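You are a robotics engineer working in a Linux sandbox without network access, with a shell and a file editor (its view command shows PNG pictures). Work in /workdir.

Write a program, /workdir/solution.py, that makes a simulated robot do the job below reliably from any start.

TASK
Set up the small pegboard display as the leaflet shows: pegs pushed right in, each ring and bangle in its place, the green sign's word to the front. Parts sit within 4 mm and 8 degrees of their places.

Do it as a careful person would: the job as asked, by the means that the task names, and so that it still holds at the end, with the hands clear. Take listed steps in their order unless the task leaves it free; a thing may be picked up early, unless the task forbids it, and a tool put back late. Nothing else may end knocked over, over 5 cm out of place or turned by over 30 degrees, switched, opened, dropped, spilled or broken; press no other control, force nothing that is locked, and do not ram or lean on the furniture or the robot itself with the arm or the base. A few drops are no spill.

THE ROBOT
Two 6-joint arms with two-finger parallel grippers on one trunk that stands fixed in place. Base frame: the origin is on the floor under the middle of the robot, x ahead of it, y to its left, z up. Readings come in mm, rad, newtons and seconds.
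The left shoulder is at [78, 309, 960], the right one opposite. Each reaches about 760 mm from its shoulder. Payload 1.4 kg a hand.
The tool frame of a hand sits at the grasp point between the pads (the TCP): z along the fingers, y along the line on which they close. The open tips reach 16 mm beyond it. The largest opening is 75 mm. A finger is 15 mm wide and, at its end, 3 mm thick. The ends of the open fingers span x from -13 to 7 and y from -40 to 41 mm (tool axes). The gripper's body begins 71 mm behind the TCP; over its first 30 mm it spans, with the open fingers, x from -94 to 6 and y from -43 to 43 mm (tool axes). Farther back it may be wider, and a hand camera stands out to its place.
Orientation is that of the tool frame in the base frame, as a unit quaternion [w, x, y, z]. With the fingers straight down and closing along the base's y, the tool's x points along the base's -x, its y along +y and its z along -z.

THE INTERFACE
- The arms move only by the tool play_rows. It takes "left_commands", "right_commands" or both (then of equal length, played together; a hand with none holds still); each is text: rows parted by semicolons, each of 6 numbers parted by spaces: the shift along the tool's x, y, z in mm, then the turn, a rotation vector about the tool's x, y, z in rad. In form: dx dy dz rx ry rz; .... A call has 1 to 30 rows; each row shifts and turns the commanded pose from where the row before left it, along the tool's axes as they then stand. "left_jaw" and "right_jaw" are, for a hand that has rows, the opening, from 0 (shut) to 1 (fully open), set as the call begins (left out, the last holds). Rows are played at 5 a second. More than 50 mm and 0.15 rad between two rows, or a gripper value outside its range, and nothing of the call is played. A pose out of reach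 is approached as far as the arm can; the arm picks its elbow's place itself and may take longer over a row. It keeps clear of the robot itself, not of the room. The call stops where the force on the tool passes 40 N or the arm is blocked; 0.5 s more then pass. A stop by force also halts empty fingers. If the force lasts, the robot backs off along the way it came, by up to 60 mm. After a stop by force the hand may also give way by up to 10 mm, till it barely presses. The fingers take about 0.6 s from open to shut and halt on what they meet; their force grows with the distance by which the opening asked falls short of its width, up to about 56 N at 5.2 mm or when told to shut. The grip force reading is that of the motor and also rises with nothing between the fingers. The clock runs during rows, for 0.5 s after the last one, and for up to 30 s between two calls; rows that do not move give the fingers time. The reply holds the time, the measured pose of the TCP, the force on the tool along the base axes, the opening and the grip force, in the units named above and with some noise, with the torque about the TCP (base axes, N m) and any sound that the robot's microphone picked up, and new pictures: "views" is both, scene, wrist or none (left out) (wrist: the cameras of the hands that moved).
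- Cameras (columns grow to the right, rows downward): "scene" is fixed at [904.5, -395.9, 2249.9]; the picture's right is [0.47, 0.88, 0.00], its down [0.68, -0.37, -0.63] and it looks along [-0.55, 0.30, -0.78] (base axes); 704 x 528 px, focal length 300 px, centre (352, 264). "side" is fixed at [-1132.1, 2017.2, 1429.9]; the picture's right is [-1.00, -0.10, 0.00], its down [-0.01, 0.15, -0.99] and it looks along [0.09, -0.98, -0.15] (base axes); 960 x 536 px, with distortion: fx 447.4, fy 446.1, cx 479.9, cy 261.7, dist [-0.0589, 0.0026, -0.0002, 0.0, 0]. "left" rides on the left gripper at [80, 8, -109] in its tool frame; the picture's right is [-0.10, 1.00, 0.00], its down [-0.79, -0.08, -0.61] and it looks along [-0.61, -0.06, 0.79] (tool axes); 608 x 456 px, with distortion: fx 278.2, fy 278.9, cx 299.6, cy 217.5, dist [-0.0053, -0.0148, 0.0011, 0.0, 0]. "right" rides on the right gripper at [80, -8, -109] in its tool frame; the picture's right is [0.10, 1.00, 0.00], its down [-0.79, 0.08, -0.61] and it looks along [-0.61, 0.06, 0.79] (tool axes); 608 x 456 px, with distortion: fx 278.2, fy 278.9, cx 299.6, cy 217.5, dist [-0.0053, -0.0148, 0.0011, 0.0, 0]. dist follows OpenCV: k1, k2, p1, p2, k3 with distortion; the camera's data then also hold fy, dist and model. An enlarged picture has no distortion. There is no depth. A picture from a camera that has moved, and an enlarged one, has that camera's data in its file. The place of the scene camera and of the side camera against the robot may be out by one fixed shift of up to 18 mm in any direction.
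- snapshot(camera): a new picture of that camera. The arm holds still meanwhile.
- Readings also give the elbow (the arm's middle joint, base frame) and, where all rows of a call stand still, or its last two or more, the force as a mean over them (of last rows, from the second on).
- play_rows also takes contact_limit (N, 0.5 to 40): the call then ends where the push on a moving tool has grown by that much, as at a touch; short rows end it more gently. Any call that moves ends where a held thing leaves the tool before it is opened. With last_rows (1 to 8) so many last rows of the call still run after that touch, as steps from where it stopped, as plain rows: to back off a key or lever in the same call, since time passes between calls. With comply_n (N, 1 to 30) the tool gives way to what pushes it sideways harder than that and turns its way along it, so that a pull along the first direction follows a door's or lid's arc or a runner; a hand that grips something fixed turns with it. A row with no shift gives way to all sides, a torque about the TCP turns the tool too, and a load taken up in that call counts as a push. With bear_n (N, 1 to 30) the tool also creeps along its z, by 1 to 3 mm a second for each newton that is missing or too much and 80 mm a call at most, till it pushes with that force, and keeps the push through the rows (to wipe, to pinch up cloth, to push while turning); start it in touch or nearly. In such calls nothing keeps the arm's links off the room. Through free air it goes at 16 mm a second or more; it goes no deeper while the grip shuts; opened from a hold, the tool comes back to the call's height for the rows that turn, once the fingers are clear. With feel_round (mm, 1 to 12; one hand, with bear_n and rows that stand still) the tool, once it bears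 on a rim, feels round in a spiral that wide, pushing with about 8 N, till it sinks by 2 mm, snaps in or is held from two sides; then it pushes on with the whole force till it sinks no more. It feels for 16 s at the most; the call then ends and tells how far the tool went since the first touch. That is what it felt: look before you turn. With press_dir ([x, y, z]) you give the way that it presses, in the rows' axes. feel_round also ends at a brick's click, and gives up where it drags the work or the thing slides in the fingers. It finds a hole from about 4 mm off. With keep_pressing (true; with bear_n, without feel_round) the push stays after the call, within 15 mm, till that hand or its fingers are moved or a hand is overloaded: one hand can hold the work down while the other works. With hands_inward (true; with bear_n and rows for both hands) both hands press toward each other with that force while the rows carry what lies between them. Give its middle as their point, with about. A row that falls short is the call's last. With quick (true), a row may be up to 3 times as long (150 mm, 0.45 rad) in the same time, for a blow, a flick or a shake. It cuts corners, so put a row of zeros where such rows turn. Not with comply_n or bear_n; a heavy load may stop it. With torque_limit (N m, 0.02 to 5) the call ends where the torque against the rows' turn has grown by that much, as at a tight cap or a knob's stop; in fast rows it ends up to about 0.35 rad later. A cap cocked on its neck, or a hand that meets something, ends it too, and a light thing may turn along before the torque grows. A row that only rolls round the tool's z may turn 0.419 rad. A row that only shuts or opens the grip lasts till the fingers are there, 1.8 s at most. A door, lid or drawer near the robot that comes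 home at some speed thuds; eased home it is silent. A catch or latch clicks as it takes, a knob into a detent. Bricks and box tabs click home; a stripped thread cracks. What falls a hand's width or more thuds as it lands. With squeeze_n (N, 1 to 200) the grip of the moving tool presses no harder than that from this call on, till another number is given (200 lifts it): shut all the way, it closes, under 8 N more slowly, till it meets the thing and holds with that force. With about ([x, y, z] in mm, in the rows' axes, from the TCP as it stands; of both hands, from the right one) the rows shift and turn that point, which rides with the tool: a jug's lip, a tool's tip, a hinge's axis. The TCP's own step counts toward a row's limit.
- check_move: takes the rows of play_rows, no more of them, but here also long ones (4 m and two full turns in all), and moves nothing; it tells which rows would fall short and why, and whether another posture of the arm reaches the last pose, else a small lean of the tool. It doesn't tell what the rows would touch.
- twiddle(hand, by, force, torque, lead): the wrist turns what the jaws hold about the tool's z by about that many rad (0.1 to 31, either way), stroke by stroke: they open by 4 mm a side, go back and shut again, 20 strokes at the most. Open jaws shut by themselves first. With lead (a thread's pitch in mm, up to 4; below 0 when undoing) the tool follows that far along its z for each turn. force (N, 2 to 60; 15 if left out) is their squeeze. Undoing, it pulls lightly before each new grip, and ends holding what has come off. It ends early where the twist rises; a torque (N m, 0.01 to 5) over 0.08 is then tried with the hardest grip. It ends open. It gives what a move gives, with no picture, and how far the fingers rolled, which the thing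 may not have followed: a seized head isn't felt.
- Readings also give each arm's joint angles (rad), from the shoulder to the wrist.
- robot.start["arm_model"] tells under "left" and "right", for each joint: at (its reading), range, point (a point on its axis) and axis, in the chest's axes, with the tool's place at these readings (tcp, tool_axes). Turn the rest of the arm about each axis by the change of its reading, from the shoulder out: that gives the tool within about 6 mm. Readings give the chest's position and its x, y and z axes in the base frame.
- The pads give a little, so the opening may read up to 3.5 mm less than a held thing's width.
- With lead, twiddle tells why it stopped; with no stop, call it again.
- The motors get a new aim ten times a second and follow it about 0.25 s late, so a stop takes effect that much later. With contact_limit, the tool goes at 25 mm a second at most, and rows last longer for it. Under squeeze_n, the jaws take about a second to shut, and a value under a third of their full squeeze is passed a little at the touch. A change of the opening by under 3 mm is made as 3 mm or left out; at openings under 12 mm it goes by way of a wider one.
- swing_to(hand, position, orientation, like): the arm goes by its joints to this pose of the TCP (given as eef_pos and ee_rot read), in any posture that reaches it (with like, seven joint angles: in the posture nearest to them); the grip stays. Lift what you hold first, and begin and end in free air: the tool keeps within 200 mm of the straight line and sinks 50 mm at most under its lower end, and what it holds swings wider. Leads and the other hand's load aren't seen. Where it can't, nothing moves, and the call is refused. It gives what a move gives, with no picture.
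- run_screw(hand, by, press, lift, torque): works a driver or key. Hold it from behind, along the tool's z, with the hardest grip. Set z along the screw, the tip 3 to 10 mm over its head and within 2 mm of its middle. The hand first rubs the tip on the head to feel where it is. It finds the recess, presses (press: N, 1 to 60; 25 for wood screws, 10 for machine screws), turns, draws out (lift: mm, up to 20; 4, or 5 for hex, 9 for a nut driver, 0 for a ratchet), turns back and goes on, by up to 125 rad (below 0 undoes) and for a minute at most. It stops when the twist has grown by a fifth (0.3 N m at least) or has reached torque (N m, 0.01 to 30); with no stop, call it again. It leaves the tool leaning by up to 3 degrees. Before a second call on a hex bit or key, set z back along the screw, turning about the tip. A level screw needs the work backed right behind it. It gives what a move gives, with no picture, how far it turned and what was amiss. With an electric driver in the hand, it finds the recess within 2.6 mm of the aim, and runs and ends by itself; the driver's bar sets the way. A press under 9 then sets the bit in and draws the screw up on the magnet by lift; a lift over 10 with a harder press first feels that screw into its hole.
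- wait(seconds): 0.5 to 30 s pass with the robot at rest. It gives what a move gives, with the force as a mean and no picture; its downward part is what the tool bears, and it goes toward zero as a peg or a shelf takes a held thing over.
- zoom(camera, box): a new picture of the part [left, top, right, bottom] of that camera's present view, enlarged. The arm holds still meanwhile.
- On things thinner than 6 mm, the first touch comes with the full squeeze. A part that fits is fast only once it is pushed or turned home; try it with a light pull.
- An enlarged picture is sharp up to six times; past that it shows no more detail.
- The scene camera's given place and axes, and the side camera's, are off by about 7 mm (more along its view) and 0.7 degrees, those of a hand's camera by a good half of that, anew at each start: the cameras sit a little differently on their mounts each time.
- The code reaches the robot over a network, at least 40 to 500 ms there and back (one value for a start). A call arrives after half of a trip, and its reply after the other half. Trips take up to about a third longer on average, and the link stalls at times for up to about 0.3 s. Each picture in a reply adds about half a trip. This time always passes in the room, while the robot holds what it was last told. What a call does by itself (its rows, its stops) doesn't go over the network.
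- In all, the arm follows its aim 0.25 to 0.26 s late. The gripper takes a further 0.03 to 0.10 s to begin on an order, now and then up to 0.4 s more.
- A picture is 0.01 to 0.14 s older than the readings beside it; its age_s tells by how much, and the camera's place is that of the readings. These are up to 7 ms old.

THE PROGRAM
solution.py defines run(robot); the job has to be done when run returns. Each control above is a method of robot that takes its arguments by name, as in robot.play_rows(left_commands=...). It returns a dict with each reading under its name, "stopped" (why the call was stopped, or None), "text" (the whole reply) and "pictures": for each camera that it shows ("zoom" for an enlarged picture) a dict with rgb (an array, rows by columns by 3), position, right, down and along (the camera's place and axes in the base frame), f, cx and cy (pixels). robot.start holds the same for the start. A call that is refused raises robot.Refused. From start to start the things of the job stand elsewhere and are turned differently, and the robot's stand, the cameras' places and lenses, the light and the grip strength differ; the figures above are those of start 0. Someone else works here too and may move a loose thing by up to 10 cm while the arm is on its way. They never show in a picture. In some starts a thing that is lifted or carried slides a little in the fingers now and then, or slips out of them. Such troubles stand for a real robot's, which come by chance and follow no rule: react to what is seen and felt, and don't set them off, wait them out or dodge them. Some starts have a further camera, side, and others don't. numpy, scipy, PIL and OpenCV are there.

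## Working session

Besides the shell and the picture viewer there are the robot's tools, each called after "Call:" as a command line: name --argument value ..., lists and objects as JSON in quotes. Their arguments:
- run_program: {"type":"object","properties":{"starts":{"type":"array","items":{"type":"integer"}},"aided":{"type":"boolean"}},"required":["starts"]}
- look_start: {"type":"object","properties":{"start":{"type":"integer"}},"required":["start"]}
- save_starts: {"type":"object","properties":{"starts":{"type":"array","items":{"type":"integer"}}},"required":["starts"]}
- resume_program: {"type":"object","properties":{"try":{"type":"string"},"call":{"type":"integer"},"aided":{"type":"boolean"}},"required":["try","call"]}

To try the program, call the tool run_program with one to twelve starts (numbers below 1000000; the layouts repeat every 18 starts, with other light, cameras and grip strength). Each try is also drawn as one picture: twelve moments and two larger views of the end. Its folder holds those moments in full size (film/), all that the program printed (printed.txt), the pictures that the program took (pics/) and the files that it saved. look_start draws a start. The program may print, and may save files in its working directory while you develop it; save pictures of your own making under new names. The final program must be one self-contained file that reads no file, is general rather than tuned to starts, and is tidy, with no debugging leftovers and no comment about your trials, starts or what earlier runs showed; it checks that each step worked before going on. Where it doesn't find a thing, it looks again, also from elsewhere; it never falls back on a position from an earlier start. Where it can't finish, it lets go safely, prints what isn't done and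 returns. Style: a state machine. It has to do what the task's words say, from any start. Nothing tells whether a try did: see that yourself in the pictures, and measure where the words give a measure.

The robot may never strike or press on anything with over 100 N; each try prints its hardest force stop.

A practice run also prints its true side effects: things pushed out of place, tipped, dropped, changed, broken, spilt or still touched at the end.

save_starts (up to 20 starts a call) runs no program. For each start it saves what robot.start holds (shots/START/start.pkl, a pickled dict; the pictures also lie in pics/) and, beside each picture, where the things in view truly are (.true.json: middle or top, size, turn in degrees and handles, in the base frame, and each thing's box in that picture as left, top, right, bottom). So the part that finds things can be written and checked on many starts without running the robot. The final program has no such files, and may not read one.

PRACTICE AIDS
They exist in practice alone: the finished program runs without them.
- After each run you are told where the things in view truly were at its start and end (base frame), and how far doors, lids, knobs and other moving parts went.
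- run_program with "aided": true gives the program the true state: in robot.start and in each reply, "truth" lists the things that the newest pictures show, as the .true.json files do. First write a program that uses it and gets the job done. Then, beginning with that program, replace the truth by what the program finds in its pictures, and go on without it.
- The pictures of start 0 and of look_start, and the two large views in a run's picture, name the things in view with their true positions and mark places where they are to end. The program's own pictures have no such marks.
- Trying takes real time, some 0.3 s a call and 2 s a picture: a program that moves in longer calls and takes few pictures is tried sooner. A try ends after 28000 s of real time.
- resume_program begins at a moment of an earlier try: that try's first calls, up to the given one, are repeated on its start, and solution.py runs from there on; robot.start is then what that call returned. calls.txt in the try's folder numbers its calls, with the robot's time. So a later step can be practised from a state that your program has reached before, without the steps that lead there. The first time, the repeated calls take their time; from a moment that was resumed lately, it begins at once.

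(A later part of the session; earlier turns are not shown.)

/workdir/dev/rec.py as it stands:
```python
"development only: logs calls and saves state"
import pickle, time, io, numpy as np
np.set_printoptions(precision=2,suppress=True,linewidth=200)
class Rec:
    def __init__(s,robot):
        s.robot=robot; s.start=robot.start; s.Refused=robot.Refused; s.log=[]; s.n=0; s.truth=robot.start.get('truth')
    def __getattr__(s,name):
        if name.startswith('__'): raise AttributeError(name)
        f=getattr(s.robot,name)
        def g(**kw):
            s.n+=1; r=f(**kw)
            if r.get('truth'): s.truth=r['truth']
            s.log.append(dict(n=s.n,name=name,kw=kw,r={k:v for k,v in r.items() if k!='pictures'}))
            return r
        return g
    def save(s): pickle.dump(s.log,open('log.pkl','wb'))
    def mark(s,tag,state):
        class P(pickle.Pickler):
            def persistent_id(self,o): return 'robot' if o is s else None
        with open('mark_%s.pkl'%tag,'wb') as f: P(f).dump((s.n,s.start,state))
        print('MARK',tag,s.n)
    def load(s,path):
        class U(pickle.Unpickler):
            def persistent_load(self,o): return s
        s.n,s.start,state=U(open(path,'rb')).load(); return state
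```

```bash
cd /workdir; cat dev/plan.py
```

```text
from find import *
#BEGIN


# ---------------------------------------------------------------- the things on the bench

SEAT = shift(8.25, 0, 106.5)
PEG_HOLES = [(3, 0), (3, 2), (2, 4), (0, 0), (0, 2), (0, 4)]
BANGLE_HOLES = {"orange": (0, 0), "teal": (0, 2), "pink": (0, 4), "purple": (2, 4)}
LYING = turn("y", 90)
SHELF_PLACE = shift(-35.5, 45, -44)
RECESSES = [shift(0, y, 29.5) for y in (36, -36)]
RING_PLACE = shift(z=9.5)
SIGN_PLACE = shift(z=127.5)


def peg_place(hole):
    return pose(p=HOLES[hole]) @ shift(x=-30.5) @ LYING


def bangle_place(colour):
    return pose(p=HOLES[BANGLE_HOLES[colour]]) @ shift(-35.5, 0, -24) @ LYING


class Thing:
    """A part of the kit. It rides on its carrier, which is an arm or another thing, or lies on the bench."""

    def __init__(self, kind, T):
        self.kind, self.carrier, self.local = kind, None, T
        self.shape, self.colour = KINDS[kind][:2]
        self.family = "bangle" if self.shape is BANGLE else kind
        self.grip = None

    @property
    def pose(self):
        return self.local if self.carrier is None else self.carrier.pose @ self.local

    @property
    def holder(self):
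        return self.carrier if isinstance(self.carrier, Arm) else None

    def put(self, T, carrier=None):
        self.carrier, self.local = carrier, T if carrier is None else inv(carrier.pose) @ T

    def solids(self, T=None):
        T = self.pose if T is None else T
        slices = {"peg": [(0, 7.2, 39), (-35, 9, 4)], "cone": [(-14, 14, 10), (5, 11.6, 9), (19, 6.5, 5)]}
        if self.kind in slices:
            return [Can(T @ shift(z=z), (r, r, h)) for z, r, h in slices[self.kind]]
        return [(Can if isinstance(self.shape, Turned) else Box)(T, self.shape.half)]

    def balls(self, T=None):
        T = self.pose if T is None else T
        return Box(T, self.shape.half).balls(max(self.shape.half.min(), self.shape.half.max() / 7, 9.0))

    def likes(self):
        """Turns that leave the thing as it is."""
        if isinstance(self.shape, Turned):
            return np.array([turn("z", a) for a in range(0, 360, 15)])
        return np.array([FLAT, turn("z", 180)] if self.kind in ("board", "shelf") else [FLAT])


class Clutter:
    """Unknown things beside the mat: a flat-topped mound, steep-sided or sloping, over a mask of the bench."""
    ORIGIN = np.array([100.0, -700.0])
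    GRID = ground(100, 1100, -700, 700, 4.0, TABLE)

    def __init__(self, mask, height, slope):
        inside, outside = (cv2.distanceTransform(np.uint8(m), cv2.DIST_L2, 5) * 4 for m in (mask, ~mask))
        self.away, self.top, self.slope = np.minimum(outside, 1e3) - inside, TABLE + height, np.radians(slope)
        self.low, self.high = np.array([0, -2e3, 0]), np.array([2e3, 2e3, self.top])

    def distance(self, points):
        cell = np.clip(((points[..., :2] - self.ORIGIN) / 4).round().astype(int), 0, np.array(self.away.shape) - 1)
        side = self.away[cell[..., 0], cell[..., 1]] * np.sin(self.slope) + (points[..., 2] - TABLE) * np.cos(self.slope)
        return np.maximum(side, points[..., 2] - self.top)


class Bench:
    """What is known of the work place."""

    def __init__(self, things, views):
        self.things = things
        self.foot, self.board, self.shelf, self.sign = (self.all(k)[0] for k in ("foot", "board", "shelf", "sign"))
        B = self.board.pose
        self.rack = Box(moved(turn("z", yaw_of(B)), [*apply(B, [0, 0, -100])[:2], TABLE + 20]), (44, 63, 21))
        self.cradle = self.cradle_under([peg.pose for peg in self.all("peg")])
        mat = votes(matted, Clutter.GRID, views, self.screens()) > 0.3
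        for solid in self.solids(clutter=False):
            mat |= solid.distance(Clutter.GRID + 8 * UP) < (22 if solid.half.max() > 60 else 12)
        rest = cv2.morphologyEx(np.uint8(~mat), cv2.MORPH_OPEN, np.ones((4, 4), np.uint8)) > 0
        behind = Clutter.GRID[..., 0] > self.foot.pose[0, 3] + 70
        self.clutter = [Clutter(rest, 28, 90), Clutter(rest & behind, 230, 65)]

    @staticmethod
    def cradle_under(pegs):
        axis = unit(np.median([T[:3, 2] for T in pegs], 0) * [1, 1, 0])
        frame = turn("z", np.degrees(np.arctan2(axis[1], axis[0])))
        places = apply(inv(frame), [T[:3, 3] for T in pegs])
        middle = [np.median(places[:, 0]) - 4, (places[:, 1].min() + places[:, 1].max()) / 2, TABLE + 8]
        return Box(frame @ pose(p=middle), (22, max(np.ptp(places[:, 1]) / 2 + 24, 115), 8))

    def all(self, family):
        return [t for t in self.things if t.family == family]

    def riders(self, thing):
        """The thing with all that rides on it."""
        return [thing] + [r for t in self.things if t.carrier is thing for r in self.riders(t)]

    def solids(self, *without, clutter=True):
        """All obstacles but for some things, their riders and what the hands hold."""
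        skip = [r for t in list(without) + [t for t in self.things if t.holder] for r in self.riders(t)]
        found = [s for t in self.things if t not in skip for s in t.solids()]
        return found + [self.rack, self.cradle] + (self.clutter if clutter else [])

    def screens(self, *without, size=60):
        """The boxes of the things from some size on, which may hide something from a camera."""
        return [Box(t.pose, (6.5, 6.5, 22) if t.kind == "cone" else t.shape.half - 1)
                for t in self.things if t not in without and t.shape.half.max() > size]


# ---------------------------------------------------------------- ways to hold the things

FINGER = np.array([(6, -71), (6, 16), (-7, 16), (-21, -10), (-40, -34), (-63, -52)], float)


def section(pitch, depth):
    """Of a leaning finger: the height over the TCP and the extent of its cut at a depth above its lowest point."""
    x, _, z = apply(hand(0, pitch), np.insert(FINGER, 1, 0, axis=1)).T
    low = int(np.argmin(z))
    back = np.interp(z[low] + depth, z[low::-1], x[low::-1])
    front = np.interp(z[low] + depth, z[low:], x[low:])
    return z[low] + depth, max(back, x[low] - 16), front


class Grip:
    """A pose of the tool in a thing's frame, the opening to come with, the width to expect, and a cost."""

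    def __init__(self, T, opening, width, cost=0.0, picks=True, places=True):
        self.pose, self.opening, self.width, self.cost = T, opening, width, cost
        self.picks, self.places = picks, places


def pinch(point, heading, pitch, depth):
    """The tool pose whose pads are centred on a point and reach by the depth below it."""
    height, back, front = section(pitch, depth)
    return pose(p=point) @ turn("z", heading) @ shift(-(back + front) / 2, 0, -height) @ hand(0, pitch)


def slot_depth(pitch):
    """How deep a leaning finger goes into the foot's slot before it comes near the walls."""
    return max(d for d in np.arange(3, 10, 0.25) if np.ptp(section(pitch, d)[1:]) < 15.2)


GRIPS = {
    "foot": [Grip(pinch((8.25, y, 17), h, p, slot_depth(p)), 34, 19.3, 0.6 + abs(p - 30) / 60)
             for y in (-140.3, 140.3) for h in (0, 180) for p in (0, 15, 30, 45, 52)]
    + [Grip(pinch((x, y, 11), h, p, 9), width + 12, width, abs(y) / 200 + abs(p - 30) / 60)
       for x, width in ((-31.8, 61.4), (40.1, 44.8)) for y in (0, -50, 50, -95, 95) for h in (-90, 90) for p in (15, 30, 45)],
    "board": [Grip(shift(0, y, 103.5) @ hand(-90, p), 50, 18, (y / 35) ** 2 + abs(p - 45) / 40)
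              for y, p in [(y, p) for y in (0, 12, 24, 36) for p in (30, 40, 48, 55)] + [(24, 62), (36, 62), (46, 69)]],
    "sign": [Grip(pinch((0, y * np.sign(h), 10), h, p, 12), 48, 31.5, abs(y) / 60 + abs(p - 35) / 50)
             for y in (0, -22, -44) for h in (-90, 90) for p in (0, 20, 35, 45, 52)],
    "shelf": [Grip(pinch((0, y, 1), -90, p, 6.5), 64, 50, abs(y) / 100 + abs(p - 20) / 60, places=False)
              for y in (0, -45, 45) for p in (-15, 0, 20, 40)]
    + [Grip(shift(-8, 0, 0) @ hand(h, 90, r) @ shift(z=-8), 34, 17, abs(h) / 50, picks=False)
       for h in (0, -15, 15, -30, 30, -45, 45) for r in (-90, 90)]
    + [Grip(shift(-4, 63, 0) @ hand(h, 90, r) @ shift(z=-10), 34, 17, 1.0, picks=False)
       for h in (-75, -55, -35) for r in (-90, 90)],
    "peg": [Grip(inv(LYING) @ pinch((31.5, 0, 0), 0, p, 7), 22, 9.8, abs(p) / 25, places=False)
            for p in (-20, -10, 0, 10, 20, 30, 40)]
    + [Grip(shift(z=-34.5) @ turn("y", a) @ shift(z=-8), 30, 18, abs(a + 22) / 50, picks=False) for a in (-10, -21, -32, -43, -54)],
    "cone": [Grip(pinch((0, 0, 19), 0, p, 4), 20, 12.5, abs(p - 35) / 100) for p in (0, 15, 30, 42, 50, 58)]
    + [Grip(pinch((0, 0, -10), 0, p, 4.5), 38, 28, picks=False) for p in (74, 78, 81)],
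    "ring": [Grip(pinch((0, 0, 0), 0, p, 3.2), 36, 22.7, abs(p) / 40) for p in (-12, 0, 15, 30, 40, 45)],
    "bangle": [Grip(pinch((0, y, 0), 0, p, 5), 22, 6, abs(p) / 40) for y in (-34, 34) for p in (-15, 0, 15, 30, 42)],
}
ABOVE = [(0, 0, 24), (0, 0, 58)]
BACK = [(30, 0, 0), (48, 0, 22)]


class Station:
    """Where a thing lies or is to go: its poses, and the shifts by which it leaves them, the nearest first.

    The empty hand leaves by the hovers: each goes back along the fingers, toward the robot, and up."""

    def __init__(self, poses, way, hovers=ABOVE):
        self.poses, self.way, self.hovers = np.reshape(poses, (-1, 4, 4)), np.array(way, float), hovers
        self.costs = np.zeros(len(self.poses))

    def backed(self, tool):
        """Tool poses drawn back from the thing."""
        poses = np.array([tool] * len(self.hovers))
        for T, (back, near, up) in zip(poses, self.hovers):
            T[..., :3, 3] += [-near, 0, up] - back * T[..., :3, 2]
        return poses


def lying(thing, T=None):
    """The station from which a thing is picked up."""
    T = thing.pose if T is None else T
    if thing.kind == "peg":
        return Station(moved(turn("z", np.degrees(np.arctan2(T[1, 2], T[0, 2]))) @ LYING, T[:3, 3]), [20 * UP, 55 * UP])
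    if thing.kind == "board":
        return Station(T @ thing.likes(), [42 * UP, 52 * UP], [(0, 0, 34), (0, 10, 50)])
    return Station(T @ thing.likes(), [20 * UP, 60 * UP])


def destination(thing, T, board):
    """The station of a thing's place T in a display whose board has the given pose."""
    front, up = -board[:3, 0], board[:3, 2]
    if thing.kind == "board":
        return Station(T, [38 * up, 50 * up + 25 * front], [(0, 0, 32), (10, 20, 42)])
    if thing.kind == "sign":
        return Station(T, [18 * up, 26 * up + 20 * front], [(0, 0, 20), (10, 6, 30)])
    poses = T @ thing.likes()
    if thing.kind == "ring":
        return Station(poses, [26 * UP, 45 * UP], [(0, 0, 24), (0, 0, 45)])
    if thing.family == "bangle":
        poses = np.vstack([poses, poses @ turn("x", 180)])
    way = {"peg": [(22, 0), (36, 14)], "shelf": [(0, 14), (14, 45)], "cone": [(0, 9), (45, 14)],
           "bangle": [(0, 9), (52, 10)]}[thing.family]
    return Station(poses, [a * front + b * up for a, b in way], BACK)


def source(bench, thing):
    """The station from which a thing is taken, and the grips for that."""
    if thing.carrier is None:
        return lying(thing), [g for g in GRIPS[thing.family] if g.picks]
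    return destination(thing, thing.pose, bench.board.pose), [g for g in GRIPS[thing.family] if g.places]


def rate(arm, grips, station, solids):
    """Cost of each grip (rows) at each pose of a station (columns); infinite where it cannot be used."""
    tools = station.poses[None] @ np.array([g.pose for g in grips])[:, None]
    costs = np.full(tools.shape[:2], np.inf)
    index = np.argwhere(arm.room(arm.solve(tools)) > 0.03)
    if not len(index):
        return costs
    tools = tools[tuple(index.T)]
    stops = [tools, *station.backed(tools)] + [pose(p=d) @ tools for d in station.way]
    q = arm.solve(np.array(stops))
    room = arm.room(q).min(0)
    good = (room > 0.02) & (np.abs(q - q[0]).max((0, 2)) < 0.75)
    for opening in {g.opening for g in grips}:
        chosen = good & (np.array([g.opening for g in grips])[index[:, 0]] == opening)
        if chosen.any():
            free = arm.clearance(q[:, chosen], solids, opening, np.zeros((0, 4)))
            tight = 2.5 / np.maximum(free[0] + 1.5, 0.1) + 4 / np.maximum(free[1:].min(0) + 1.5, 0.1)
            cost = 0.08 / room[chosen] + tight + 0.15 * np.abs(q[0, chosen, 5])
            costs[tuple(index[chosen].T)] = np.where(free.min(0) > 0.5, cost, np.inf)
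    return costs + station.costs + np.array([g.cost for g in grips])[:, None]


# ---------------------------------------------------------------- from hand to hand

def ball_gap(a, r, b, s):
    """Least distance between two sets of spheres (..., n, 3)."""
    square = (a ** 2).sum(-1)[..., None] + (b ** 2).sum(-1)[..., None, :] - 2 * a @ np.swapaxes(b, -1, -2)
    return (np.sqrt(np.maximum(square, 0)) - r[:, None] - s).min((-1, -2))


def hands_gap(gap, other_gap, other):
    """Least distance between two hands with these openings; other is the second one's pose in the first one's frame."""
    a, b = hand_balls(gap), hand_balls(other_gap)
    return ball_gap(a[:, :3], a[:, 3], apply(other, b[:, :3]), b[:, 3])


def easy_postures(arm):
    """Joint angles with much room that have the tool over the middle of the bench."""
    q = np.random.default_rng(0).uniform(LOW + 0.25, HIGH - 0.25, (600000, 6)) * [0.6, 1, 1, 1, 1, 1]
    p = forward(arm.base, q)[:, :3, 3]
    return q[np.all((p > [250, -170, 860]) & (p < [480, 170, 1080]), 1) & (arm.room(q) > 0.2)]


def meeting(giver, first, second, thing, solids):
    """The best way for the other hand to take a thing by the second grip: cost, the giver's posture, the grip's pose."""
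    taker, best = giver.other, (np.inf, None, None)
    mine, theirs = hand_balls(first.opening), hand_balls(second.opening)
    postures = giver.postures
    if thing.kind == "cone":
        T = forward(giver.base, postures) @ inv(first.pose)
        T[:, :3, :3] = standing(np.c_[T[:, :2, 3], np.degrees(np.arctan2(T[:, 1, 0], T[:, 0, 0]))])[:, :3, :3]
        postures = giver.solve(T @ first.pose)
        postures = postures[giver.room(postures) > 0.15]
    tools = forward(giver.base, postures)
    for like in thing.likes()[::2 if thing.kind == "peg" else 1]:
        rel = inv(first.pose) @ like @ second.pose
        moments = [(first.width, second.opening, rel @ shift(z=-d)) for d in (0, 12, 25, 55)]
        moments += [(first.opening, second.width, shift(z=d) @ rel) for d in (0, 12, 25, 55)]
        apart = min(hands_gap(*moment) for moment in moments)
        if apart < 2.5:
            continue
        stops = np.array([tools @ rel, tools @ rel @ shift(z=-55)])
        q = taker.solve(stops)
        room = np.minimum(taker.room(q).min(0), giver.room(giver.solve(tools @ shift(z=-55))))
        cost = 0.15 / np.maximum(room, 1e-3) + 8 / apart + (tools[:, 2, 3] - 860) / 300 + np.abs(tools[:, 0, 3] - 380) / 300
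        order = np.argsort(cost)[:150]
        order = order[(room[order] > 0.1) & (cost[order] < best[0])]
        if not len(order):
            continue
        load = thing.balls(inv(first.pose))
        free = np.minimum(giver.clearance(postures[order], solids, first.opening, load),
                          taker.clearance(q[:, order], solids, second.opening, load[:0]).min(0))
        a, r = arm_balls(giver.base, postures[order], mine)
        b, s = arm_balls(taker.base, q[0, order], theirs)
        free = np.minimum(free, np.minimum(ball_gap(a[:, :10], r[:10], b, s), ball_gap(a, r, b[:, :10], s[:10])) - 15)
        if np.any(free > 22):
            k = order[np.argmax(free > 22)]
            best = (cost[k], postures[k], like @ second.pose)
    return best


# ---------------------------------------------------------------- planning a transfer

class Transfer:
    """Ways to bring a thing to a station: directly, from hand to hand, or by setting it down in between.

    The solids are those of the moment; later are those that will be there when it goes on from a rest."""

    def __init__(self, bench, arms, thing, goal, later=None):
        self.bench, self.arms, self.thing, self.goal = bench, arms, thing, goal
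        self.solids = bench.solids(thing)
        self.later = self.solids if later is None else later
        self.known = {}

    def placing(self, arm, grips):
        return np.where([[g.places] for g in grips], rate(arm, grips, self.goal, self.later), np.inf)

    def handing(self, arm, grip):
        """The best handover to a grip that places the thing: cost, the giver's posture, the taker's grip."""
        seconds = [g for g in GRIPS[self.thing.family] if not g.picks]
        if arm not in self.known:
            self.known[arm] = self.placing(arm.other, seconds).min(1) if seconds else []
        costs, best = self.known[arm], (np.inf, None, None)
        for k in np.argsort(costs):
            if costs[k] + 1.5 < best[0]:
                cost, posture, T = meeting(arm, grip, seconds[k], self.thing, self.later)
                if cost + costs[k] < best[0]:
                    best = (cost + costs[k], posture, Grip(T, seconds[k].opening, seconds[k].width))
        return best

    def onward(self, arm, grips, spent):
        """Cost of finishing from each grip without setting the thing down; hopeless ones are left out."""
        costs = self.placing(arm, grips).min(1)
        for k in np.argsort(spent):
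            if np.isinf(costs[k]) and spent[k] + 3 < np.min(spent + costs):
                costs[k] = self.handing(arm, grips[k])[0] + 1
        return costs

    def rests(self, keep_out=None):
        """A station of free places to set the thing down, each with the cost of going on from there."""
        thing, bench = self.thing, self.bench
        spots = free_spots(thing, self.solids + self.later + (keep_out or []), bench.foot.pose)
        if not spots:
            raise Trouble("there is no free place for the %s" % thing.kind)
        stations = [lying(thing, T) for T in spots]
        station = Station([s.poses for s in stations], stations[0].way, stations[0].hovers)
        grips, costs = [g for g in GRIPS[thing.family] if g.picks], np.full(len(spots), np.inf)
        for arm in self.arms:
            picks = rate(arm, grips, station, self.later).reshape(len(grips), len(spots), -1).min(2)
            costs = np.minimum(costs, (picks + np.minimum(self.onward(arm, grips, picks.min(1)), 12)[:, None]).min(0))
        station.costs += np.repeat(costs, len(stations[0].poses))
        return station

    def pick(self, rests=None):
        """The best first grip: cost, arm, grip and the number of the thing's pose; toward rests if they are given."""
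        (start, grips), best = source(self.bench, self.thing), (np.inf, None, None, None)
        for arm in self.arms:
            picks = rate(arm, grips, start, self.solids)
            spent = picks.min(1)
            if np.isinf(spent.min()):
                continue
            costs = spent + (self.onward(arm, grips, spent) if rests is None else rate(arm, grips, rests, self.solids).min(1))
            k = int(np.argmin(costs))
            if costs[k] < best[0]:
                best = (costs[k], arm, grips[k], int(picks[k].argmin()))
        return best


def free_spots(thing, solids, foot):
    """Poses on the free mat, spread over the part of the bench that the arms reach."""
    way, height = KINDS[thing.kind][3][0]
    height = 9.0 if thing.kind == "peg" else height
    yaws = {"sign": (90, 65, 115, 0, 180), "shelf": (90, 45, 135, 0), "peg": (0,)}.get(thing.kind, (0,))
    grid = ground(230, 720, -460, 480, 14.0, TABLE + height).reshape(-1, 3)
    spots = []
    for yaw in yaws:
        balls = thing.balls(turn("z", yaw) @ way)
        free = least_distance(grid[:, None] + balls[:, :3], balls[:, 3], solids)
        ahead = Box(foot @ shift(x=-160), (110, 130, 100)).distance(grid) < 0
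        cost = np.where(free > 9, 40 / np.maximum(free, 1) + ahead + np.linalg.norm(grid - thing.pose[:3, 3], axis=1) / 500, np.inf)
        for _ in range(40 // len(yaws)):
            k = int(np.argmin(cost))
            if np.isinf(cost[k]):
                break
            spots.append(moved(turn("z", yaw) @ way, grid[k]))
            cost[np.linalg.norm(grid - grid[k], axis=1) < 40] = np.inf
    return spots


# ---------------------------------------------------------------- where the foot has to stand

RIM = np.array([(x, y, 0) for x in np.linspace(-62.5, 62.5, 9) for y in np.linspace(-150, 150, 21)
                if abs(x) > 62 or abs(y) > 149])


def spot_of(T):
    return np.array([T[0, 3], T[1, 3], yaw_of(T)])


def standing(spots):
    """Poses of the foot at spots (x, y, yaw in degrees)."""
    x, y, a = np.moveaxis(np.asarray(spots, float), -1, 0)
    c, s, o = np.cos(np.radians(a)), np.sin(np.radians(a)), 0 * a
    return np.stack([c, -s, o, x, s, c, o, y, o, o, o + 1, o + TABLE + 17, o, o, o, o + 1], -1).reshape(a.shape + (4, 4))


def sweep(a, b):
    """Spots on the straight way from a to b, both included."""
    return np.linspace(a, b, int(max(np.linalg.norm((b - a)[:2]) / 8, abs(b[2] - a[2]) / 3)) + 2)


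def display(bench, F):
    """The things in the leaflet's order, each with its place when the foot stands at F."""
    B = F @ SEAT
    return ([(bench.board, B)] + [(peg, B @ peg_place(hole)) for peg, hole in zip(bench.all("peg"), PEG_HOLES)]
            + [(bench.shelf, B @ SHELF_PLACE)]
            + [(cone, B @ SHELF_PLACE @ T) for cone, T in zip(bench.all("cone"), RECESSES)]
            + [(t, B @ bangle_place(t.kind)) for t in bench.all("bangle")] + [(bench.sign, B @ SIGN_PLACE)])


def board_grips(bench, arm):
    """The grips by which the board can be lifted from its rack."""
    costs = rate(arm, GRIPS["board"], lying(bench.board), []).min(1)
    return [g for g, cost in zip(GRIPS["board"], costs) if np.isfinite(cost)]


def awkwardness(bench, arms, F):
    """The highest cost of mounting any of the parts when the foot stands at F."""
    solids, worst = bench.foot.solids(F) + [bench.rack, bench.cradle] + bench.clutter, 0.0
    for thing, T in display(bench, F):
        grips = board_grips(bench, arms[0]) if thing is bench.board else [g for g in GRIPS[thing.family] if g.places]
        station = destination(thing, T, F @ SEAT)
        worst = max(worst, min(rate(arm, grips, station, solids).min() for arm in arms))
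        solids += thing.solids(T)
        if np.isinf(worst):
            break
    return worst


def reach_costs(bench, arms, spots):
    """For many spots of the foot: how near board, sign and shelf are to the limits of the arms' reach."""
    total = np.zeros(len(spots))
    for thing, T, grips, users in ((bench.sign, SEAT @ SIGN_PLACE, GRIPS["sign"], arms[:1]),
                                   (bench.board, SEAT, board_grips(bench, arms[0]), arms[:1]),
                                   (bench.shelf, SEAT @ SHELF_PLACE, [g for g in GRIPS["shelf"] if g.places], arms)):
        station, left = destination(thing, T, SEAT), np.isfinite(total)
        tools = station.poses[None] @ np.array([g.pose for g in grips])[:, None]
        stops = standing(spots[left])[:, None, None, None] @ np.array(
            [tools, station.backed(tools)[0], pose(p=station.way[-1]) @ tools])
        costs = []
        for arm in users:
            q = arm.solve(stops)
            room = slack(q - arm.offset).min(1).max(-1) - 0.04
            costs.append(np.where(room > 0, 0.12 / np.abs(room) + [g.cost for g in grips], np.inf).min(1, initial=np.inf))
        total[left] += np.min(costs, 0)
    return total


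def in_the_way(bench, gaps, margin, moved_off):
    """Cost of clearing each of many ways of the foot; gaps tells their distances from a list of solids."""
    fixed = gaps([bench.rack, bench.cradle] + bench.clutter[:1] + bench.board.solids())
    cost = np.where(fixed > margin - 4, 6 / np.maximum(fixed, 1), np.inf)
    blockers = {}
    for thing in bench.things:
        if thing.kind not in ("foot", "board") and thing not in moved_off:
            gap = gaps(thing.solids())
            blockers[thing] = gap < margin
            cost += np.where(gap < margin, {"sign": 2.5, "shelf": 2.0, "peg": 4.0}.get(thing.kind, 1.2), 0.3 * (gap < 20))
    return cost, blockers


def slide_gaps(start, goals):
    """Gives the least distances of straight slides from the start to each goal from some solids."""
    spots = start + (goals - start)[:, None] * np.linspace(0.15, 1, 7)[:, None]
    T = standing(spots)
    points = (RIM @ np.swapaxes(T[..., :3, :3], -1, -2) + T[..., None, :3, 3] - 11 * UP).reshape(len(goals), -1, 3)
    return lambda solids: least_distance(points, np.zeros(points.shape[1]), solids)


def foot_plan(bench, arms):
    """Spots through which to slide the foot, and the things that have to be moved off first."""
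    here = spot_of(bench.foot.pose)
    corners, blocking = [here], []
    if abs(here[2]) > 75:
        centres = np.array([(x, y, here[2]) for x in np.arange(500, 650, 6.0) for y in here[1] + np.arange(-150, 151, 10.0)])
        middles, slides = standing(centres)[:, None, :3, 3] - 11 * UP, slide_gaps(here, centres)
        cost, blockers = in_the_way(bench, lambda solids: np.minimum(slides(solids), np.min(
            [s.distance(middles)[:, 0] for s in solids], 0) - np.hypot(62.5, 150)), 12, [])
        cost += np.linalg.norm(centres[:, :2] - here[:2], axis=1) / 150 + np.abs(centres[:, 0] - 560) / 60
        k = int(np.argmin(cost))
        if np.isinf(cost[k]):
            raise Trouble("there is no room to turn the foot round")
        blocking = [t for t in blockers if blockers[t][k]]
        corners += [centres[k], np.r_[centres[k, :2], 20.0]]
    start = corners[-1]
    goals = np.array([(x, y, a) for x in np.arange(460, 650, 8.0) for y in start[1] + np.arange(-120, 121, 15.0)
                      for a in np.arange(-4, 37, 4.0)])
    cost = reach_costs(bench, arms, goals) + np.linalg.norm((goals - start) / [150, 150, 60], axis=1)
    goals, cost = goals[np.isfinite(cost)], cost[np.isfinite(cost)]
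    extra, blockers = in_the_way(bench, slide_gaps(start, goals), 10, blocking)
    best = (np.inf, None)
    for k in np.argsort(cost + extra)[:40]:
        if cost[k] + extra[k] + 1.4 < best[0]:
            best = min(best, (cost[k] + extra[k] + awkwardness(bench, arms, standing(goals[k])), k), key=lambda b: b[0])
    if best[1] is None:
        raise Trouble("there is no place for the foot at which the arms reach all of the display")
    return corners + [goals[best[1]]], blocking + [t for t in blockers if blockers[t][best[1]]]


def stroke(bench, arms, way):
    """The arm and grip that slide the foot farthest along a way of spots, and how many of the spots that takes."""
    solids, grips, feet = bench.solids(bench.foot), GRIPS["foot"], standing(way)
    best = (np.inf, None, None, 0)
    for arm in arms:
        starts = rate(arm, grips, Station(feet[0], [0 * UP]), solids)[:, 0]
        for grip, cost in zip(grips, starts):
            if np.isinf(cost):
                continue
            tools = feet @ grip.pose
            q = arm.solve(np.array([tools, shift(z=26) @ tools]))
            room = arm.room(q).min(0)
            good = (room > 0.04) & (arm.clearance(q, solids, grip.opening).min(0) > 4)
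            good[1:] &= np.abs(np.diff(q[0], axis=0)).max(1) < 0.25
            n = int(np.argmin(np.r_[good, False]))
            if n > 1:
                cost += 0.08 / room[:n].min() + (2 + 5 * (1 - n / len(way))) * (n < len(way))
                best = min(best, (cost, arm, grip, n), key=lambda b: b[0])
    return best[1:]
```

```bash
cd /workdir; cat dev/act.py; cat dev/dbg.py
```

```text
from plan import *
#BEGIN


# ---------------------------------------------------------------- looking

CORNERS = np.array([(x, y, z) for x in (-1, 1) for y in (-1, 1) for z in (-1, 1)], float)

# How freely a mounted thing may shift (mm) along and turn (degrees) about the display's axes.
PLAY = {"board": (3, 3, 1, 0.3, 1.5, 1), "peg": (4, 0.3, 0.3, 0.1, 1.2, 0.8), "shelf": (3, 0.7, 0.7, 0.5, 2, 1),
        "cone": (2, 2, 0.7, 2, 2, 0.1), "ring": (0.7, 0.7, 2.5, 4, 4, 0.1), "bangle": (4, 1, 0.7, 0.1, 3, 5),
        "sign": (0.7, 4, 1.5, 1.5, 2, 0.5)}


class Lost(Trouble):
    """A thing is not where it was thought to be."""

    def __init__(self, thing):
        super().__init__("the %s is not where it was" % thing.kind)
        self.thing = thing


def around(thing, margin):
    return apply(thing.pose, CORNERS * (thing.shape.half + margin))


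def picture(arm, points=None):
    """A picture from the hand at rest, enlarged round some points if they are given."""
    arm.rest(2)
    if points is not None:
        wide = View(arm, arm.robot.start["pictures"][arm.name])
        pixels = np.clip(wide.project(points), 0, wide.size)
        half = np.clip(np.max(np.ptp(pixels, axis=0) / wide.size), 1 / 6, 1) * wide.size / 2
        middle = np.clip((pixels.min(0) + pixels.max(0)) / 2, half, wide.size - half)
        if half[0] < 0.42 * wide.size[0]:
            box = [int(v) for v in np.r_[middle - half, middle + half]]
            return View(arm, arm.robot.zoom(camera=arm.name, box=box)["pictures"]["zoom"])
    return View(arm, arm.robot.snapshot(camera=arm.name)["pictures"][arm.name])


def sight(bench, thing, views, reach=6.0):
    """Refits a thing where it is thought to be; tells whether the pictures bear it out."""
    T, shape, colour = thing.pose, thing.shape, thing.colour
    screens = bench.screens(thing, size=0)
    if thing.holder is views[0].arm:
        found = fit(shape, colour, T, views, (2, 0.8, 2, 1.5, 2.5, 1.5), reach, screens, thing.holder.pose @ shift(z=8))
    elif thing.holder:
        found = fit(shape, colour, T, views, (2, 2, 2, 1.5, 1.5, 1.5), reach, screens)
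    elif thing.carrier is None:
        found = refine(thing.kind, T, views, screens, reach)
        if found.support < 0.88 and shape.half[1] > 60:
            slid = [refine(thing.kind, found.pose @ shift(y=y), views, screens, reach) for y in (-30, -20, -10, 10, 20, 30)]
            found = max([found] + slid, key=lambda f: f.support + 0.05 * (f is found))
    else:
        pivot = apply(T, {"board": (0, 0, -105), "peg": (0, 0, 28)}.get(thing.family, (0, 0, 0)))
        found = fit(shape, colour, T, views, PLAY[thing.family], reach, screens, pose(bench.foot.pose[:3, :3], pivot))
    if found.support < 0.45 or found.seen < 20:
        return False
    if thing.carrier is bench.foot:
        bench.foot.put(standing(spot_of(found.pose @ inv(SEAT))))
    thing.put(found.pose, thing.carrier)
    return True


def relocate(bench, thing, views, area):
    """Searches an area of the bench for a thing that has been moved; tells whether it was found."""
    others = [t.pose[:3, 3] for t in bench.all(thing.family) if t is not thing and t.kind == thing.kind]
    screens = bench.screens(*bench.riders(thing))
    for found in find(thing.kind, views, area, len(others) + 1, screens):
        T = found.pose
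        if found.support > 0.65 and found.seen > 40 and all(np.linalg.norm(T[:3, 3] - p) > 15 for p in others):
            if thing.kind == "sign":
                T = faced(T, views, screens)
            thing.put(T)
            return True
    return False


def vantage(arm, point, direction, distance, solids, screens):
    """A posture from which the hand's camera sees a point from about a direction and a distance."""
    random = np.random.default_rng(2)
    n = 4000
    back = unit(unit(np.array(direction, float)) + random.normal(0, 0.3, (n, 3)))
    away = distance * random.uniform(0.8, 1.4, n)
    across = unit(np.cross(back, random.normal(0, 1, (n, 3))))
    cameras = np.tile(np.eye(4), (n, 1, 1))
    cameras[:, :3] = np.stack([across, np.cross(-back, across), -back, point + away[:, None] * back], -1)
    q = arm.solve(cameras @ turn("x", -20) @ inv(arm.mount))
    cost = np.sum((back - unit(np.array(direction, float))) ** 2, 1) * 8 + np.log(away / distance) ** 2 * 6 + 0.1 * np.abs(q[:, 5])
    order = np.array([k for k in np.argsort(cost) if arm.room(q[k]) > 0.08][:300], int)
    if len(order):
        order = order[(arm.clearance(q[order], solids) > 24) & (arm.apart(q[order]) > 40)]
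    for k in order:
        if not hidden(cameras[k, :3, 3], point[None], screens)[0]:
            return q[k]
    return None


# ---------------------------------------------------------------- handling

FRICTION = 0.42
WEIGHTS = {"foot": 7.5, "board": 5.7, "shelf": 0.65, "sign": 0.9, "bangle": 0.2}


def holds(arm, grip):
    return grip.width - 4.5 < arm.gap < grip.width + 3


def attach(bench, thing, T, arm, grip):
    """Notes that an arm has taken a thing which lay at T; the pads have centred it."""
    local = inv(arm.pose) @ T
    local[1, 3] -= apply(local, grip.pose[:3, 3])[1]
    thing.put(arm.pose @ local, arm)
    thing.grip = grip
    bear(bench, thing)


def bear(bench, thing):
    """Has the arm allow for the bulk and the weight of what it holds."""
    arm = thing.holder
    arm.load = np.vstack([rider.balls(inv(arm.pose) @ rider.pose) for rider in bench.riders(thing)])
    arm.forces = {"weight": (thing.local[:3, 3], WEIGHTS.get(thing.family, 0.1) * UP)}


def unload(arm):
    arm.load, arm.forces = np.zeros((0, 4)), {}


def move(arm, goal, step=15.0, **options):
    """Moves straight to a pose; a stop on the way is a trouble."""
    if not arm.line(goal, step, **options) or arm.short_of(goal):
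        raise Trouble("the %s arm was held up" % arm.name)


def yield_to(arm, goal, step=4.0):
    """Aims at a pose without leading the joints, so that what the hand touches can guide it."""
    if not arm.send(arm.spaced([arm.aim(arm.to_read(arm.solve(goal)))], step)):
        raise Trouble("the %s arm was stopped" % arm.name)


def close_in(arm, goal, by, tolerance=1.2):
    """Brings the fingers exactly to a pose, coming from a shift of some millimetres."""
    move(arm, moved(goal, by), 10.0)
    arm.settle(goal, (0, 0, 10), tolerance, 25.0)


def tilted(thing, place, vertex, shift_by, about_x, about_y):
    """The tool pose with the held thing near its place, tilted about one of its vertices."""
    return place @ pose(p=np.add(vertex, shift_by)) @ turn("x", about_x) @ turn("y", about_y) @ pose(p=-vertex) @ inv(thing.local)


def seat_board(arm, board, place):
    """Puts one corner of the tilted board into the slot, against its corner, and then rights the board."""
    vertex = np.array([-9, 130, -117.5])
    tip, weight = apply(board.local, vertex), arm.forces["weight"]

    def at(x, y, depth, about_x, about_y):
        return tilted(board, place, vertex, (x, y, 28 - depth), -about_x, -about_y)

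    move(arm, at(4, -5, -8, 3, 10))
    arm.settle(at(4, -5, -8, 3, 10), tip, 1.5, 100)
    move(arm, at(4, -5, 8, 3, 10), 3.0, learn=0)
    arm.forces["press"] = (tip, place[:3, :3] @ [-1.5, 1.5, -1.5])
    for step in ((8, 3, 10), (9, 3, 7), (11, 3, 4), (13, 3, 2), (14, 3, 0), (15, 2, 0), (17, 1, 0), (22, 0, 0), (30, 0, 0)):
        yield_to(arm, at(0, 0, *step))
    arm.forces = {"weight": weight}
    yield_to(arm, at(0, 0, 40, 0, 0))
    arm.forces = {"press": (np.zeros(3), -12 * UP)}
    arm.rest()


def seat_sign(arm, sign, place):
    """Hooks the back lip of the tilted sign behind the board's top and then rights the sign."""
    side = np.sign(inv(sign.local)[1, 3] - 100 * inv(sign.local)[1, 2] + 1e-6)
    vertex = np.array([9.5, 70 * side, -22])
    tip = apply(sign.local, vertex)

    def at(x, depth, about_x, about_y):
        return tilted(sign, place, vertex, (x, 0, 12 - depth), -about_x * side, about_y)

    move(arm, at(3, -4, 2, 10))
    arm.settle(at(3, -4, 2, 10), tip, 0.8, 70)
    move(arm, at(3, 4, 2, 10), 3.0, learn=0)
    move(arm, at(-2.5, 4.5, 2, 10), 3.0, learn=0)
    for step in ((-2, 5.5, 2, 6), (-2, 6.5, 2, 2), (-2, 7, 2, 0), (-1.5, 8, 1, 0), (-1, 10, 0, 0), (-0.5, 14, 0, 0)):
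        move(arm, at(*step), 3.0, learn=0)
    arm.forces = {"press": (np.zeros(3), -4 * UP)}
    arm.rest()


def give(bench, peg):
    """How far the board may lean back at the height of a peg before it stands firm."""
    return 2.0 + 0.03 * (peg.pose[2, 3] - bench.foot.pose[2, 3])


def entered(peg, view, depth):
    """Whether a peg is hidden in the board to some depth: where that part would show, the picture has the board."""
    near = unit(apply(inv(peg.pose), view.eye) * [1, 1, 0])
    spot, side = 4.9 * near + (38.8 - depth) * UP, 12 * np.cross(UP, near)
    spots = apply(peg.pose, [[spot, 5.5 * near + 17 * UP, spot + side, spot - side]])
    end, body, *board = tint(view.sample(view.blurred(0.5), spots))[0] * [0.3, 1, 1]
    return min(np.linalg.norm(end - b) for b in board) < np.linalg.norm(end - body)


def wiggle(arm, start, end, across, sway, phase=0.0, rows=28):
    """Goes from one pose to another while swaying to all sides in the plane of two axes; ends without sway."""
    n = np.arange(1, rows + 1)
    heading, size = phase + np.pi * n / 28, sway * np.sin(np.pi * n / 4)
    shifts = np.c_[np.cos(heading), np.sin(heading)] @ across * size[:, None]
    path = [moved(end, d + max(0, 1 - 1.4 * k / rows) * (start - end)[:3, 3]) for k, d in zip(n, shifts)]
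    if not arm.send(arm.lead(arm.solve(np.array(path)))[0]):
        raise Trouble("the %s arm was stopped" % arm.name)


def seat_peg(bench, arm, peg, place):
    """Rubs the peg's tip lightly round the hole till it sinks in, and works it home. place() gives its present place."""
    tip, aim = apply(peg.local, (0, 0, 39)), np.zeros(2)

    def at(x, y, depth):
        return place() @ shift(x, y, depth - 17.5) @ inv(peg.local)

    def look():
        view = picture(arm, apply(peg.pose, CORNERS * [60, 60, 32] + [0, 0, 26]))
        if not holds(arm, peg.grip):
            raise Lost(peg)
        sight(bench, bench.board, [view], 9.0)
        return view, apply(inv(place()) @ peg.pose, (0, 0, 39)) - 21.5 * UP

    move(arm, at(0, 0, -4), 6.0)
    look()
    arm.settle(at(0, 0, -3), tip, 0.8, 30.0, tries=4)
    start, end, sway = at(0, 0, 0), at(0, 0, give(bench, peg) / 2), 4.5
    for attempt in range(9):
        arm.forces["press"] = (tip, 1.4 * place()[:3, 2])
        wiggle(arm, start, end, place()[:3, :2].T, sway, 0.9 * attempt)
        view, (*off, depth) = look()
        if depth > 12.5 and entered(peg, view, 8.0):
            return
        if depth > 5 or (depth > 1 and entered(peg, view, 2.3)):
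            start, end, sway = at(*off, depth), at(*off, min(depth + 6.5, 17.5)), 4.0
        else:
            aim = np.clip(aim - 0.4 * np.array(off), -4, 4)
            start, end, sway = at(*aim, depth), at(*aim, depth + 1), min(6 + 0.7 * attempt, 9)
    raise Trouble("a peg does not find its hole")


def press_peg(bench, arm, peg, place):
    """Pushes a peg right in with the tips of the shut fingers."""
    axis, R, tip = place[:3, 2], arm.pose[:3, :3], np.array([5.0, 0, 16])
    touch = pose(R, apply(place, (0, 0, -39)) - R @ tip)
    move(arm, moved(touch, -14 * axis))
    arm.grip(0, rows=4)
    arm.settle(moved(touch, -10 * axis), tip, 1.2, 10.0)
    move(arm, moved(touch, give(bench, peg) * axis), 3.0, learn=0)


def lower(arm, thing, place, height):
    """Sets the held thing down on its place from a small height."""
    goal = place @ inv(thing.local)
    move(arm, moved(goal, (height + 2) * UP), 10.0)
    arm.settle(moved(goal, height * UP), thing.local[:3, 3], 0.7, 30.0, np.diag([1, 1, 0.5]))
    move(arm, moved(goal, -0.8 * UP), 3.0, learn=0)


def drag(arm, foot, grip, way):
    """Slides the pinched foot along a way of spots. The arm bears part of its weight and makes up for the friction."""
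    soles, ahead, aim = CORNERS[::2] * [50, 135, 17], np.zeros(3), spot_of(foot.pose)
    local = inv(arm.pose) @ foot.pose
    lift = 3.0 if abs(grip.pose[1, 3]) > 60 else 5.0
    shares = np.maximum(WEIGHTS["foot"] - lift * (1 + soles[:, 1] * grip.pose[1, 3] / 135 ** 2), 0) / 4
    for spot in list(way[4:-2:4]) + [way[-1]] * 3:
        headings = unit(apply(standing(spot), soles) - apply(foot.pose, soles))
        arm.forces = dict(enumerate(zip(apply(local, soles), FRICTION * shares[:, None] * headings)))
        arm.forces["weight"] = (np.array([0, 0, 12.0]), lift * UP)
        path = arm.solve(standing(sweep(aim, spot + ahead)[1:]) @ inv(local))
        if arm.room(path).min() < -0.02 or not arm.follow(path, 6.0, learn=0):
            return
        aim = spot + ahead
        foot.put(standing(spot_of(arm.pose @ local)))
        lag = spot - spot_of(foot.pose)
        lag[2] = (lag[2] + 180) % 360 - 180
        if not holds(arm, grip) or np.any(np.abs(lag) > [35, 35, 14]):
            return
        if np.all(spot == way[-1]) and np.all(np.abs(lag) < [3, 4, 1.2]):
            return
        ahead = np.clip(ahead + 0.8 * lag, [-20, -20, -10], [20, 20, 10])
"development only: logs, marks and resumes"
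import sys,os,time,pickle,traceback,json,glob; sys.path.insert(0,'/workdir/tmp')
import core,see,find,plan,act,job
from job import *
from rec import Rec
G=type('G',(),dict(E=None,robot=None,job=None,t0=time.time(),pic=0,stop=None,fits=[]))
SAVE_SIGHTS=True
Arm.routes=0; Arm.synchronous=True; Goal.placed=False; Goal.picks=0; Job.viewer=None
NAME={'foot':'display foot','board':'small pegboard','shelf':'ring shelf','peg':'display peg','cone':'ring cone','ring':'wide band ring','bangle':'resin bangle','sign':'header sign'}
def P(*a):
    with open('log.txt','a') as f: print('[%d]'%G.robot.n,*a,file=f)
def truth_of(thing,T=None):
    T=thing.pose if T is None else T
    c=[t for t in (G.robot.truth or []) if t['name']==NAME[thing.family] and 'centre' in t]
    if not c or G.E is None: return None
    p=apply(G.E,T[:3,3]); t=min(c,key=lambda t:np.linalg.norm(p-t['centre']))
    return t,p-t['centre']
def align(bench):
    src=[];dst=[]; G.E=np.eye(4)
    f=truth_of(bench.foot)
    if f is None: G.E=None; return
    G.E=pose(p=-f[1])
    for it in range(3):
        src=[];dst=[]
        for th in bench.things:
            r=truth_of(th)
            if r is not None and np.linalg.norm(r[1])<(16,6,3)[it] and th.kind!='board': src.append(th.pose[:3,3]); dst.append(r[0]['centre'])
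        if len(src)<3: return
        src=np.array(src);dst=np.array(dst); a=src-src.mean(0); b=dst-dst.mean(0)
        R=turn('z',np.degrees(np.arctan2((a[:,0]*b[:,1]-a[:,1]*b[:,0]).sum(),(a[:,:2]*b[:,:2]).sum())))
        G.E=pose(p=dst.mean(0)*[1,1,0])@R@pose(p=-src.mean(0)*[1,1,0])
    P('aligned',len(src),np.abs(apply(G.E,src)-dst).max(0))
_fit=see.fit
def fit_(*a,**k):
    f=_fit(*a,**k); G.fits=G.fits[-8:]+[(f,a)]; return f
act.fit=sys.modules['find'].fit=fit_
_sight=act.sight
def sight_(bench,thing,views,*a,**k):
    T0=thing.pose; G.fits=[]; ok=_sight(bench,thing,views,*a,**k); f,args=min(G.fits,key=lambda x:np.abs(x[0].pose-thing.pose).sum()); r=truth_of(thing,f.pose); v=views[-1]
    fr=thing.holder.pose if thing.holder else np.eye(4)
    d=fr[:3,:3].T@(f.pose[:3,3]-T0[:3,3]); w=np.degrees(fr[:3,:3].T@log(f.pose[:3,:3]@T0[:3,:3].T))
    P('  sight',thing.kind,'held' if thing.holder else '','' if ok else 'FAILED','sup %.2f n %d'%(f.support,f.seen),'d',d.round(1),w.round(1),'' if r is None else 'err %s'%r[1].round(1))
    if not hasattr(v,'im'): v.im=v.rgb[...,::-1].copy(); v.no=G.robot.n
    p,px,n,b=outline(thing.shape,f.pose,v,args[6] if len(args)>6 else ())
    for u in px: cv2.circle(v.im,(int(u[0]*8),int(u[1]*8)),8,(0,0,255) if thing.holder else (0,255,0),-1,cv2.LINE_AA,3)
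    cv2.imwrite('s%04d.jpg'%v.no,v.im)
    if SAVE_SIGHTS:
        import copy,types
        w=copy.copy(v); w.arm=types.SimpleNamespace(grey=v.arm.grey,name=v.arm.name); w.blurs={}; del w.im
        w.rgb=cv2.imencode('.png',v.rgb,[cv2.IMWRITE_PNG_COMPRESSION,1])[1]; w.open=cv2.imencode('.png',v.open)[1]
        os.makedirs('sights',exist_ok=True)
        pickle.dump(dict(view=w,kind=thing.kind,args=args[:3]+(None,)+args[4:],pose=f.pose,held=bool(thing.holder),truth=r and r[0],E=G.E),open('sights/%d_%s.pkl'%(v.no,thing.kind),'wb'))
    return ok
act.sight=job.sight=sight_
_entered=act.entered
def entered_(peg,view,d):
    r=_entered(peg,view,d); P('  entered',d,r,apply(inv(G.job.goal.place),apply(peg.pose,(0,0,39)))-[0,0,21.5]); return r
act.entered=entered_
_wiggle=act.wiggle
def wiggle_(arm,*a,**k):
    _wiggle(arm,*a,**k); g=G.job.goal
    if g.thing.kind=='peg': P('  wiggle %.1f'%a[3],apply(inv(g.place),apply(g.thing.pose,(0,0,39)))-[0,0,21.5])
act.wiggle=wiggle_
_settle=Arm.settle
def settle_(s,*a,**k):
    n=G.robot.n; r=_settle(s,*a,**k); P('  settle %.2f in %d'%(r,G.robot.n-n)); return r
Arm.settle=settle_
_take=Arm.take
def take_(s,r):
    x=[l for l in r['text'].split('\n') if l.strip() and not l.startswith(('clock','left_','right_','chest','head','truth')) and 'joints allow' not in l]
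    if r['stopped'] or x: P('  !',s.name,r['stopped'],' '.join(x)[:300])
    return _take(s,r)
Arm.take=take_
_grip=Arm.grip
def grip_(s,gap,*a,**k):
    _grip(s,gap,*a,**k)
    if gap==0: P('  grip',s.name,s.gap)
Arm.grip=grip_
def statics(j): return (j.bench.clutter+[a.postures for a in j.arms]) if j.bench else []
def mark(j,state):
    if j.bench is None: return
    st=statics(j)
    if not os.path.exists('static.pkl'): pickle.dump((st,G.robot.start),open('static.pkl','wb'))
    class Pk(pickle.Pickler):
        def persistent_id(s,o):
            if o is G.robot: return 'robot'
            for k,x in enumerate(st):
                if o is x: return k
    for a in j.arms: a.reply=None
    os.makedirs('marks',exist_ok=True)
    f='marks/%d.pkl'%G.robot.n
    if not os.path.exists(f): Pk(open(f,'wb')).dump((j,state,G.E))
def unmark(folder,call,robot=None):
    st,start=pickle.load(open(folder+'/static.pkl','rb'))
    class U(pickle.Unpickler):
        def persistent_load(s,o): return robot if o=='robot' else st[o]
    j,state,E=U(open('%s/marks/%d.pkl'%(folder,call),'rb')).load()
    for t in j.bench.things: t.shape=KINDS[t.kind][0]
    return j,state,E,start
_enter=Job.enter
def enter_(j,state):
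    mark(j,state); t=time.process_time()
    if G.stop and G.stop(j,state): return None
    P(state.name,j.step.thing.kind if j.step else '','%.0fs'%(time.time()-G.t0))
    n=_enter(j,state)
    if n is State.RECOVER: P('  TROUBLE',j.trouble,[f.name for f in traceback.extract_tb(j.trouble.__traceback__)][1:]); j.trouble.__traceback__=None
    if state is State.SURVEY and j.bench: align(j.bench); P('foot',spot_of(j.bench.foot.pose))
    th=j.step.thing if j.step else None
    if state is State.PICK and th.holder: P('  by',th.holder.name,[g.pose.round(3).tolist() for g in GRIPS[th.family]].index(th.grip.pose.round(3).tolist()))
    if state is State.CHECK: P('  misfit %.1f mm %.1f deg'%j.step.misfit(),(inv(j.step.host.pose)@th.pose-j.step.local)[:3,3])
    if state is State.SLIDE: P('  foot',spot_of(j.bench.foot.pose),'goal',j.course[-1])
    return n
Job.enter=enter_
def begin(robot,stop=None):
    G.robot=Rec(robot); G.stop=stop; G.job=Job(G.robot)
    try: G.job.run()
    finally: G.robot.save()
def resume(robot,folder,call,stop=None,before=None):
    G.robot=Rec(robot); G.stop=stop
    G.job,state,G.E,G.robot.start=unmark('/workdir/runs/'+folder,call,G.robot); G.robot.n=call
    if before: state=before(G.job) or state
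    try: G.job.run(state)
    finally: G.robot.save()
```

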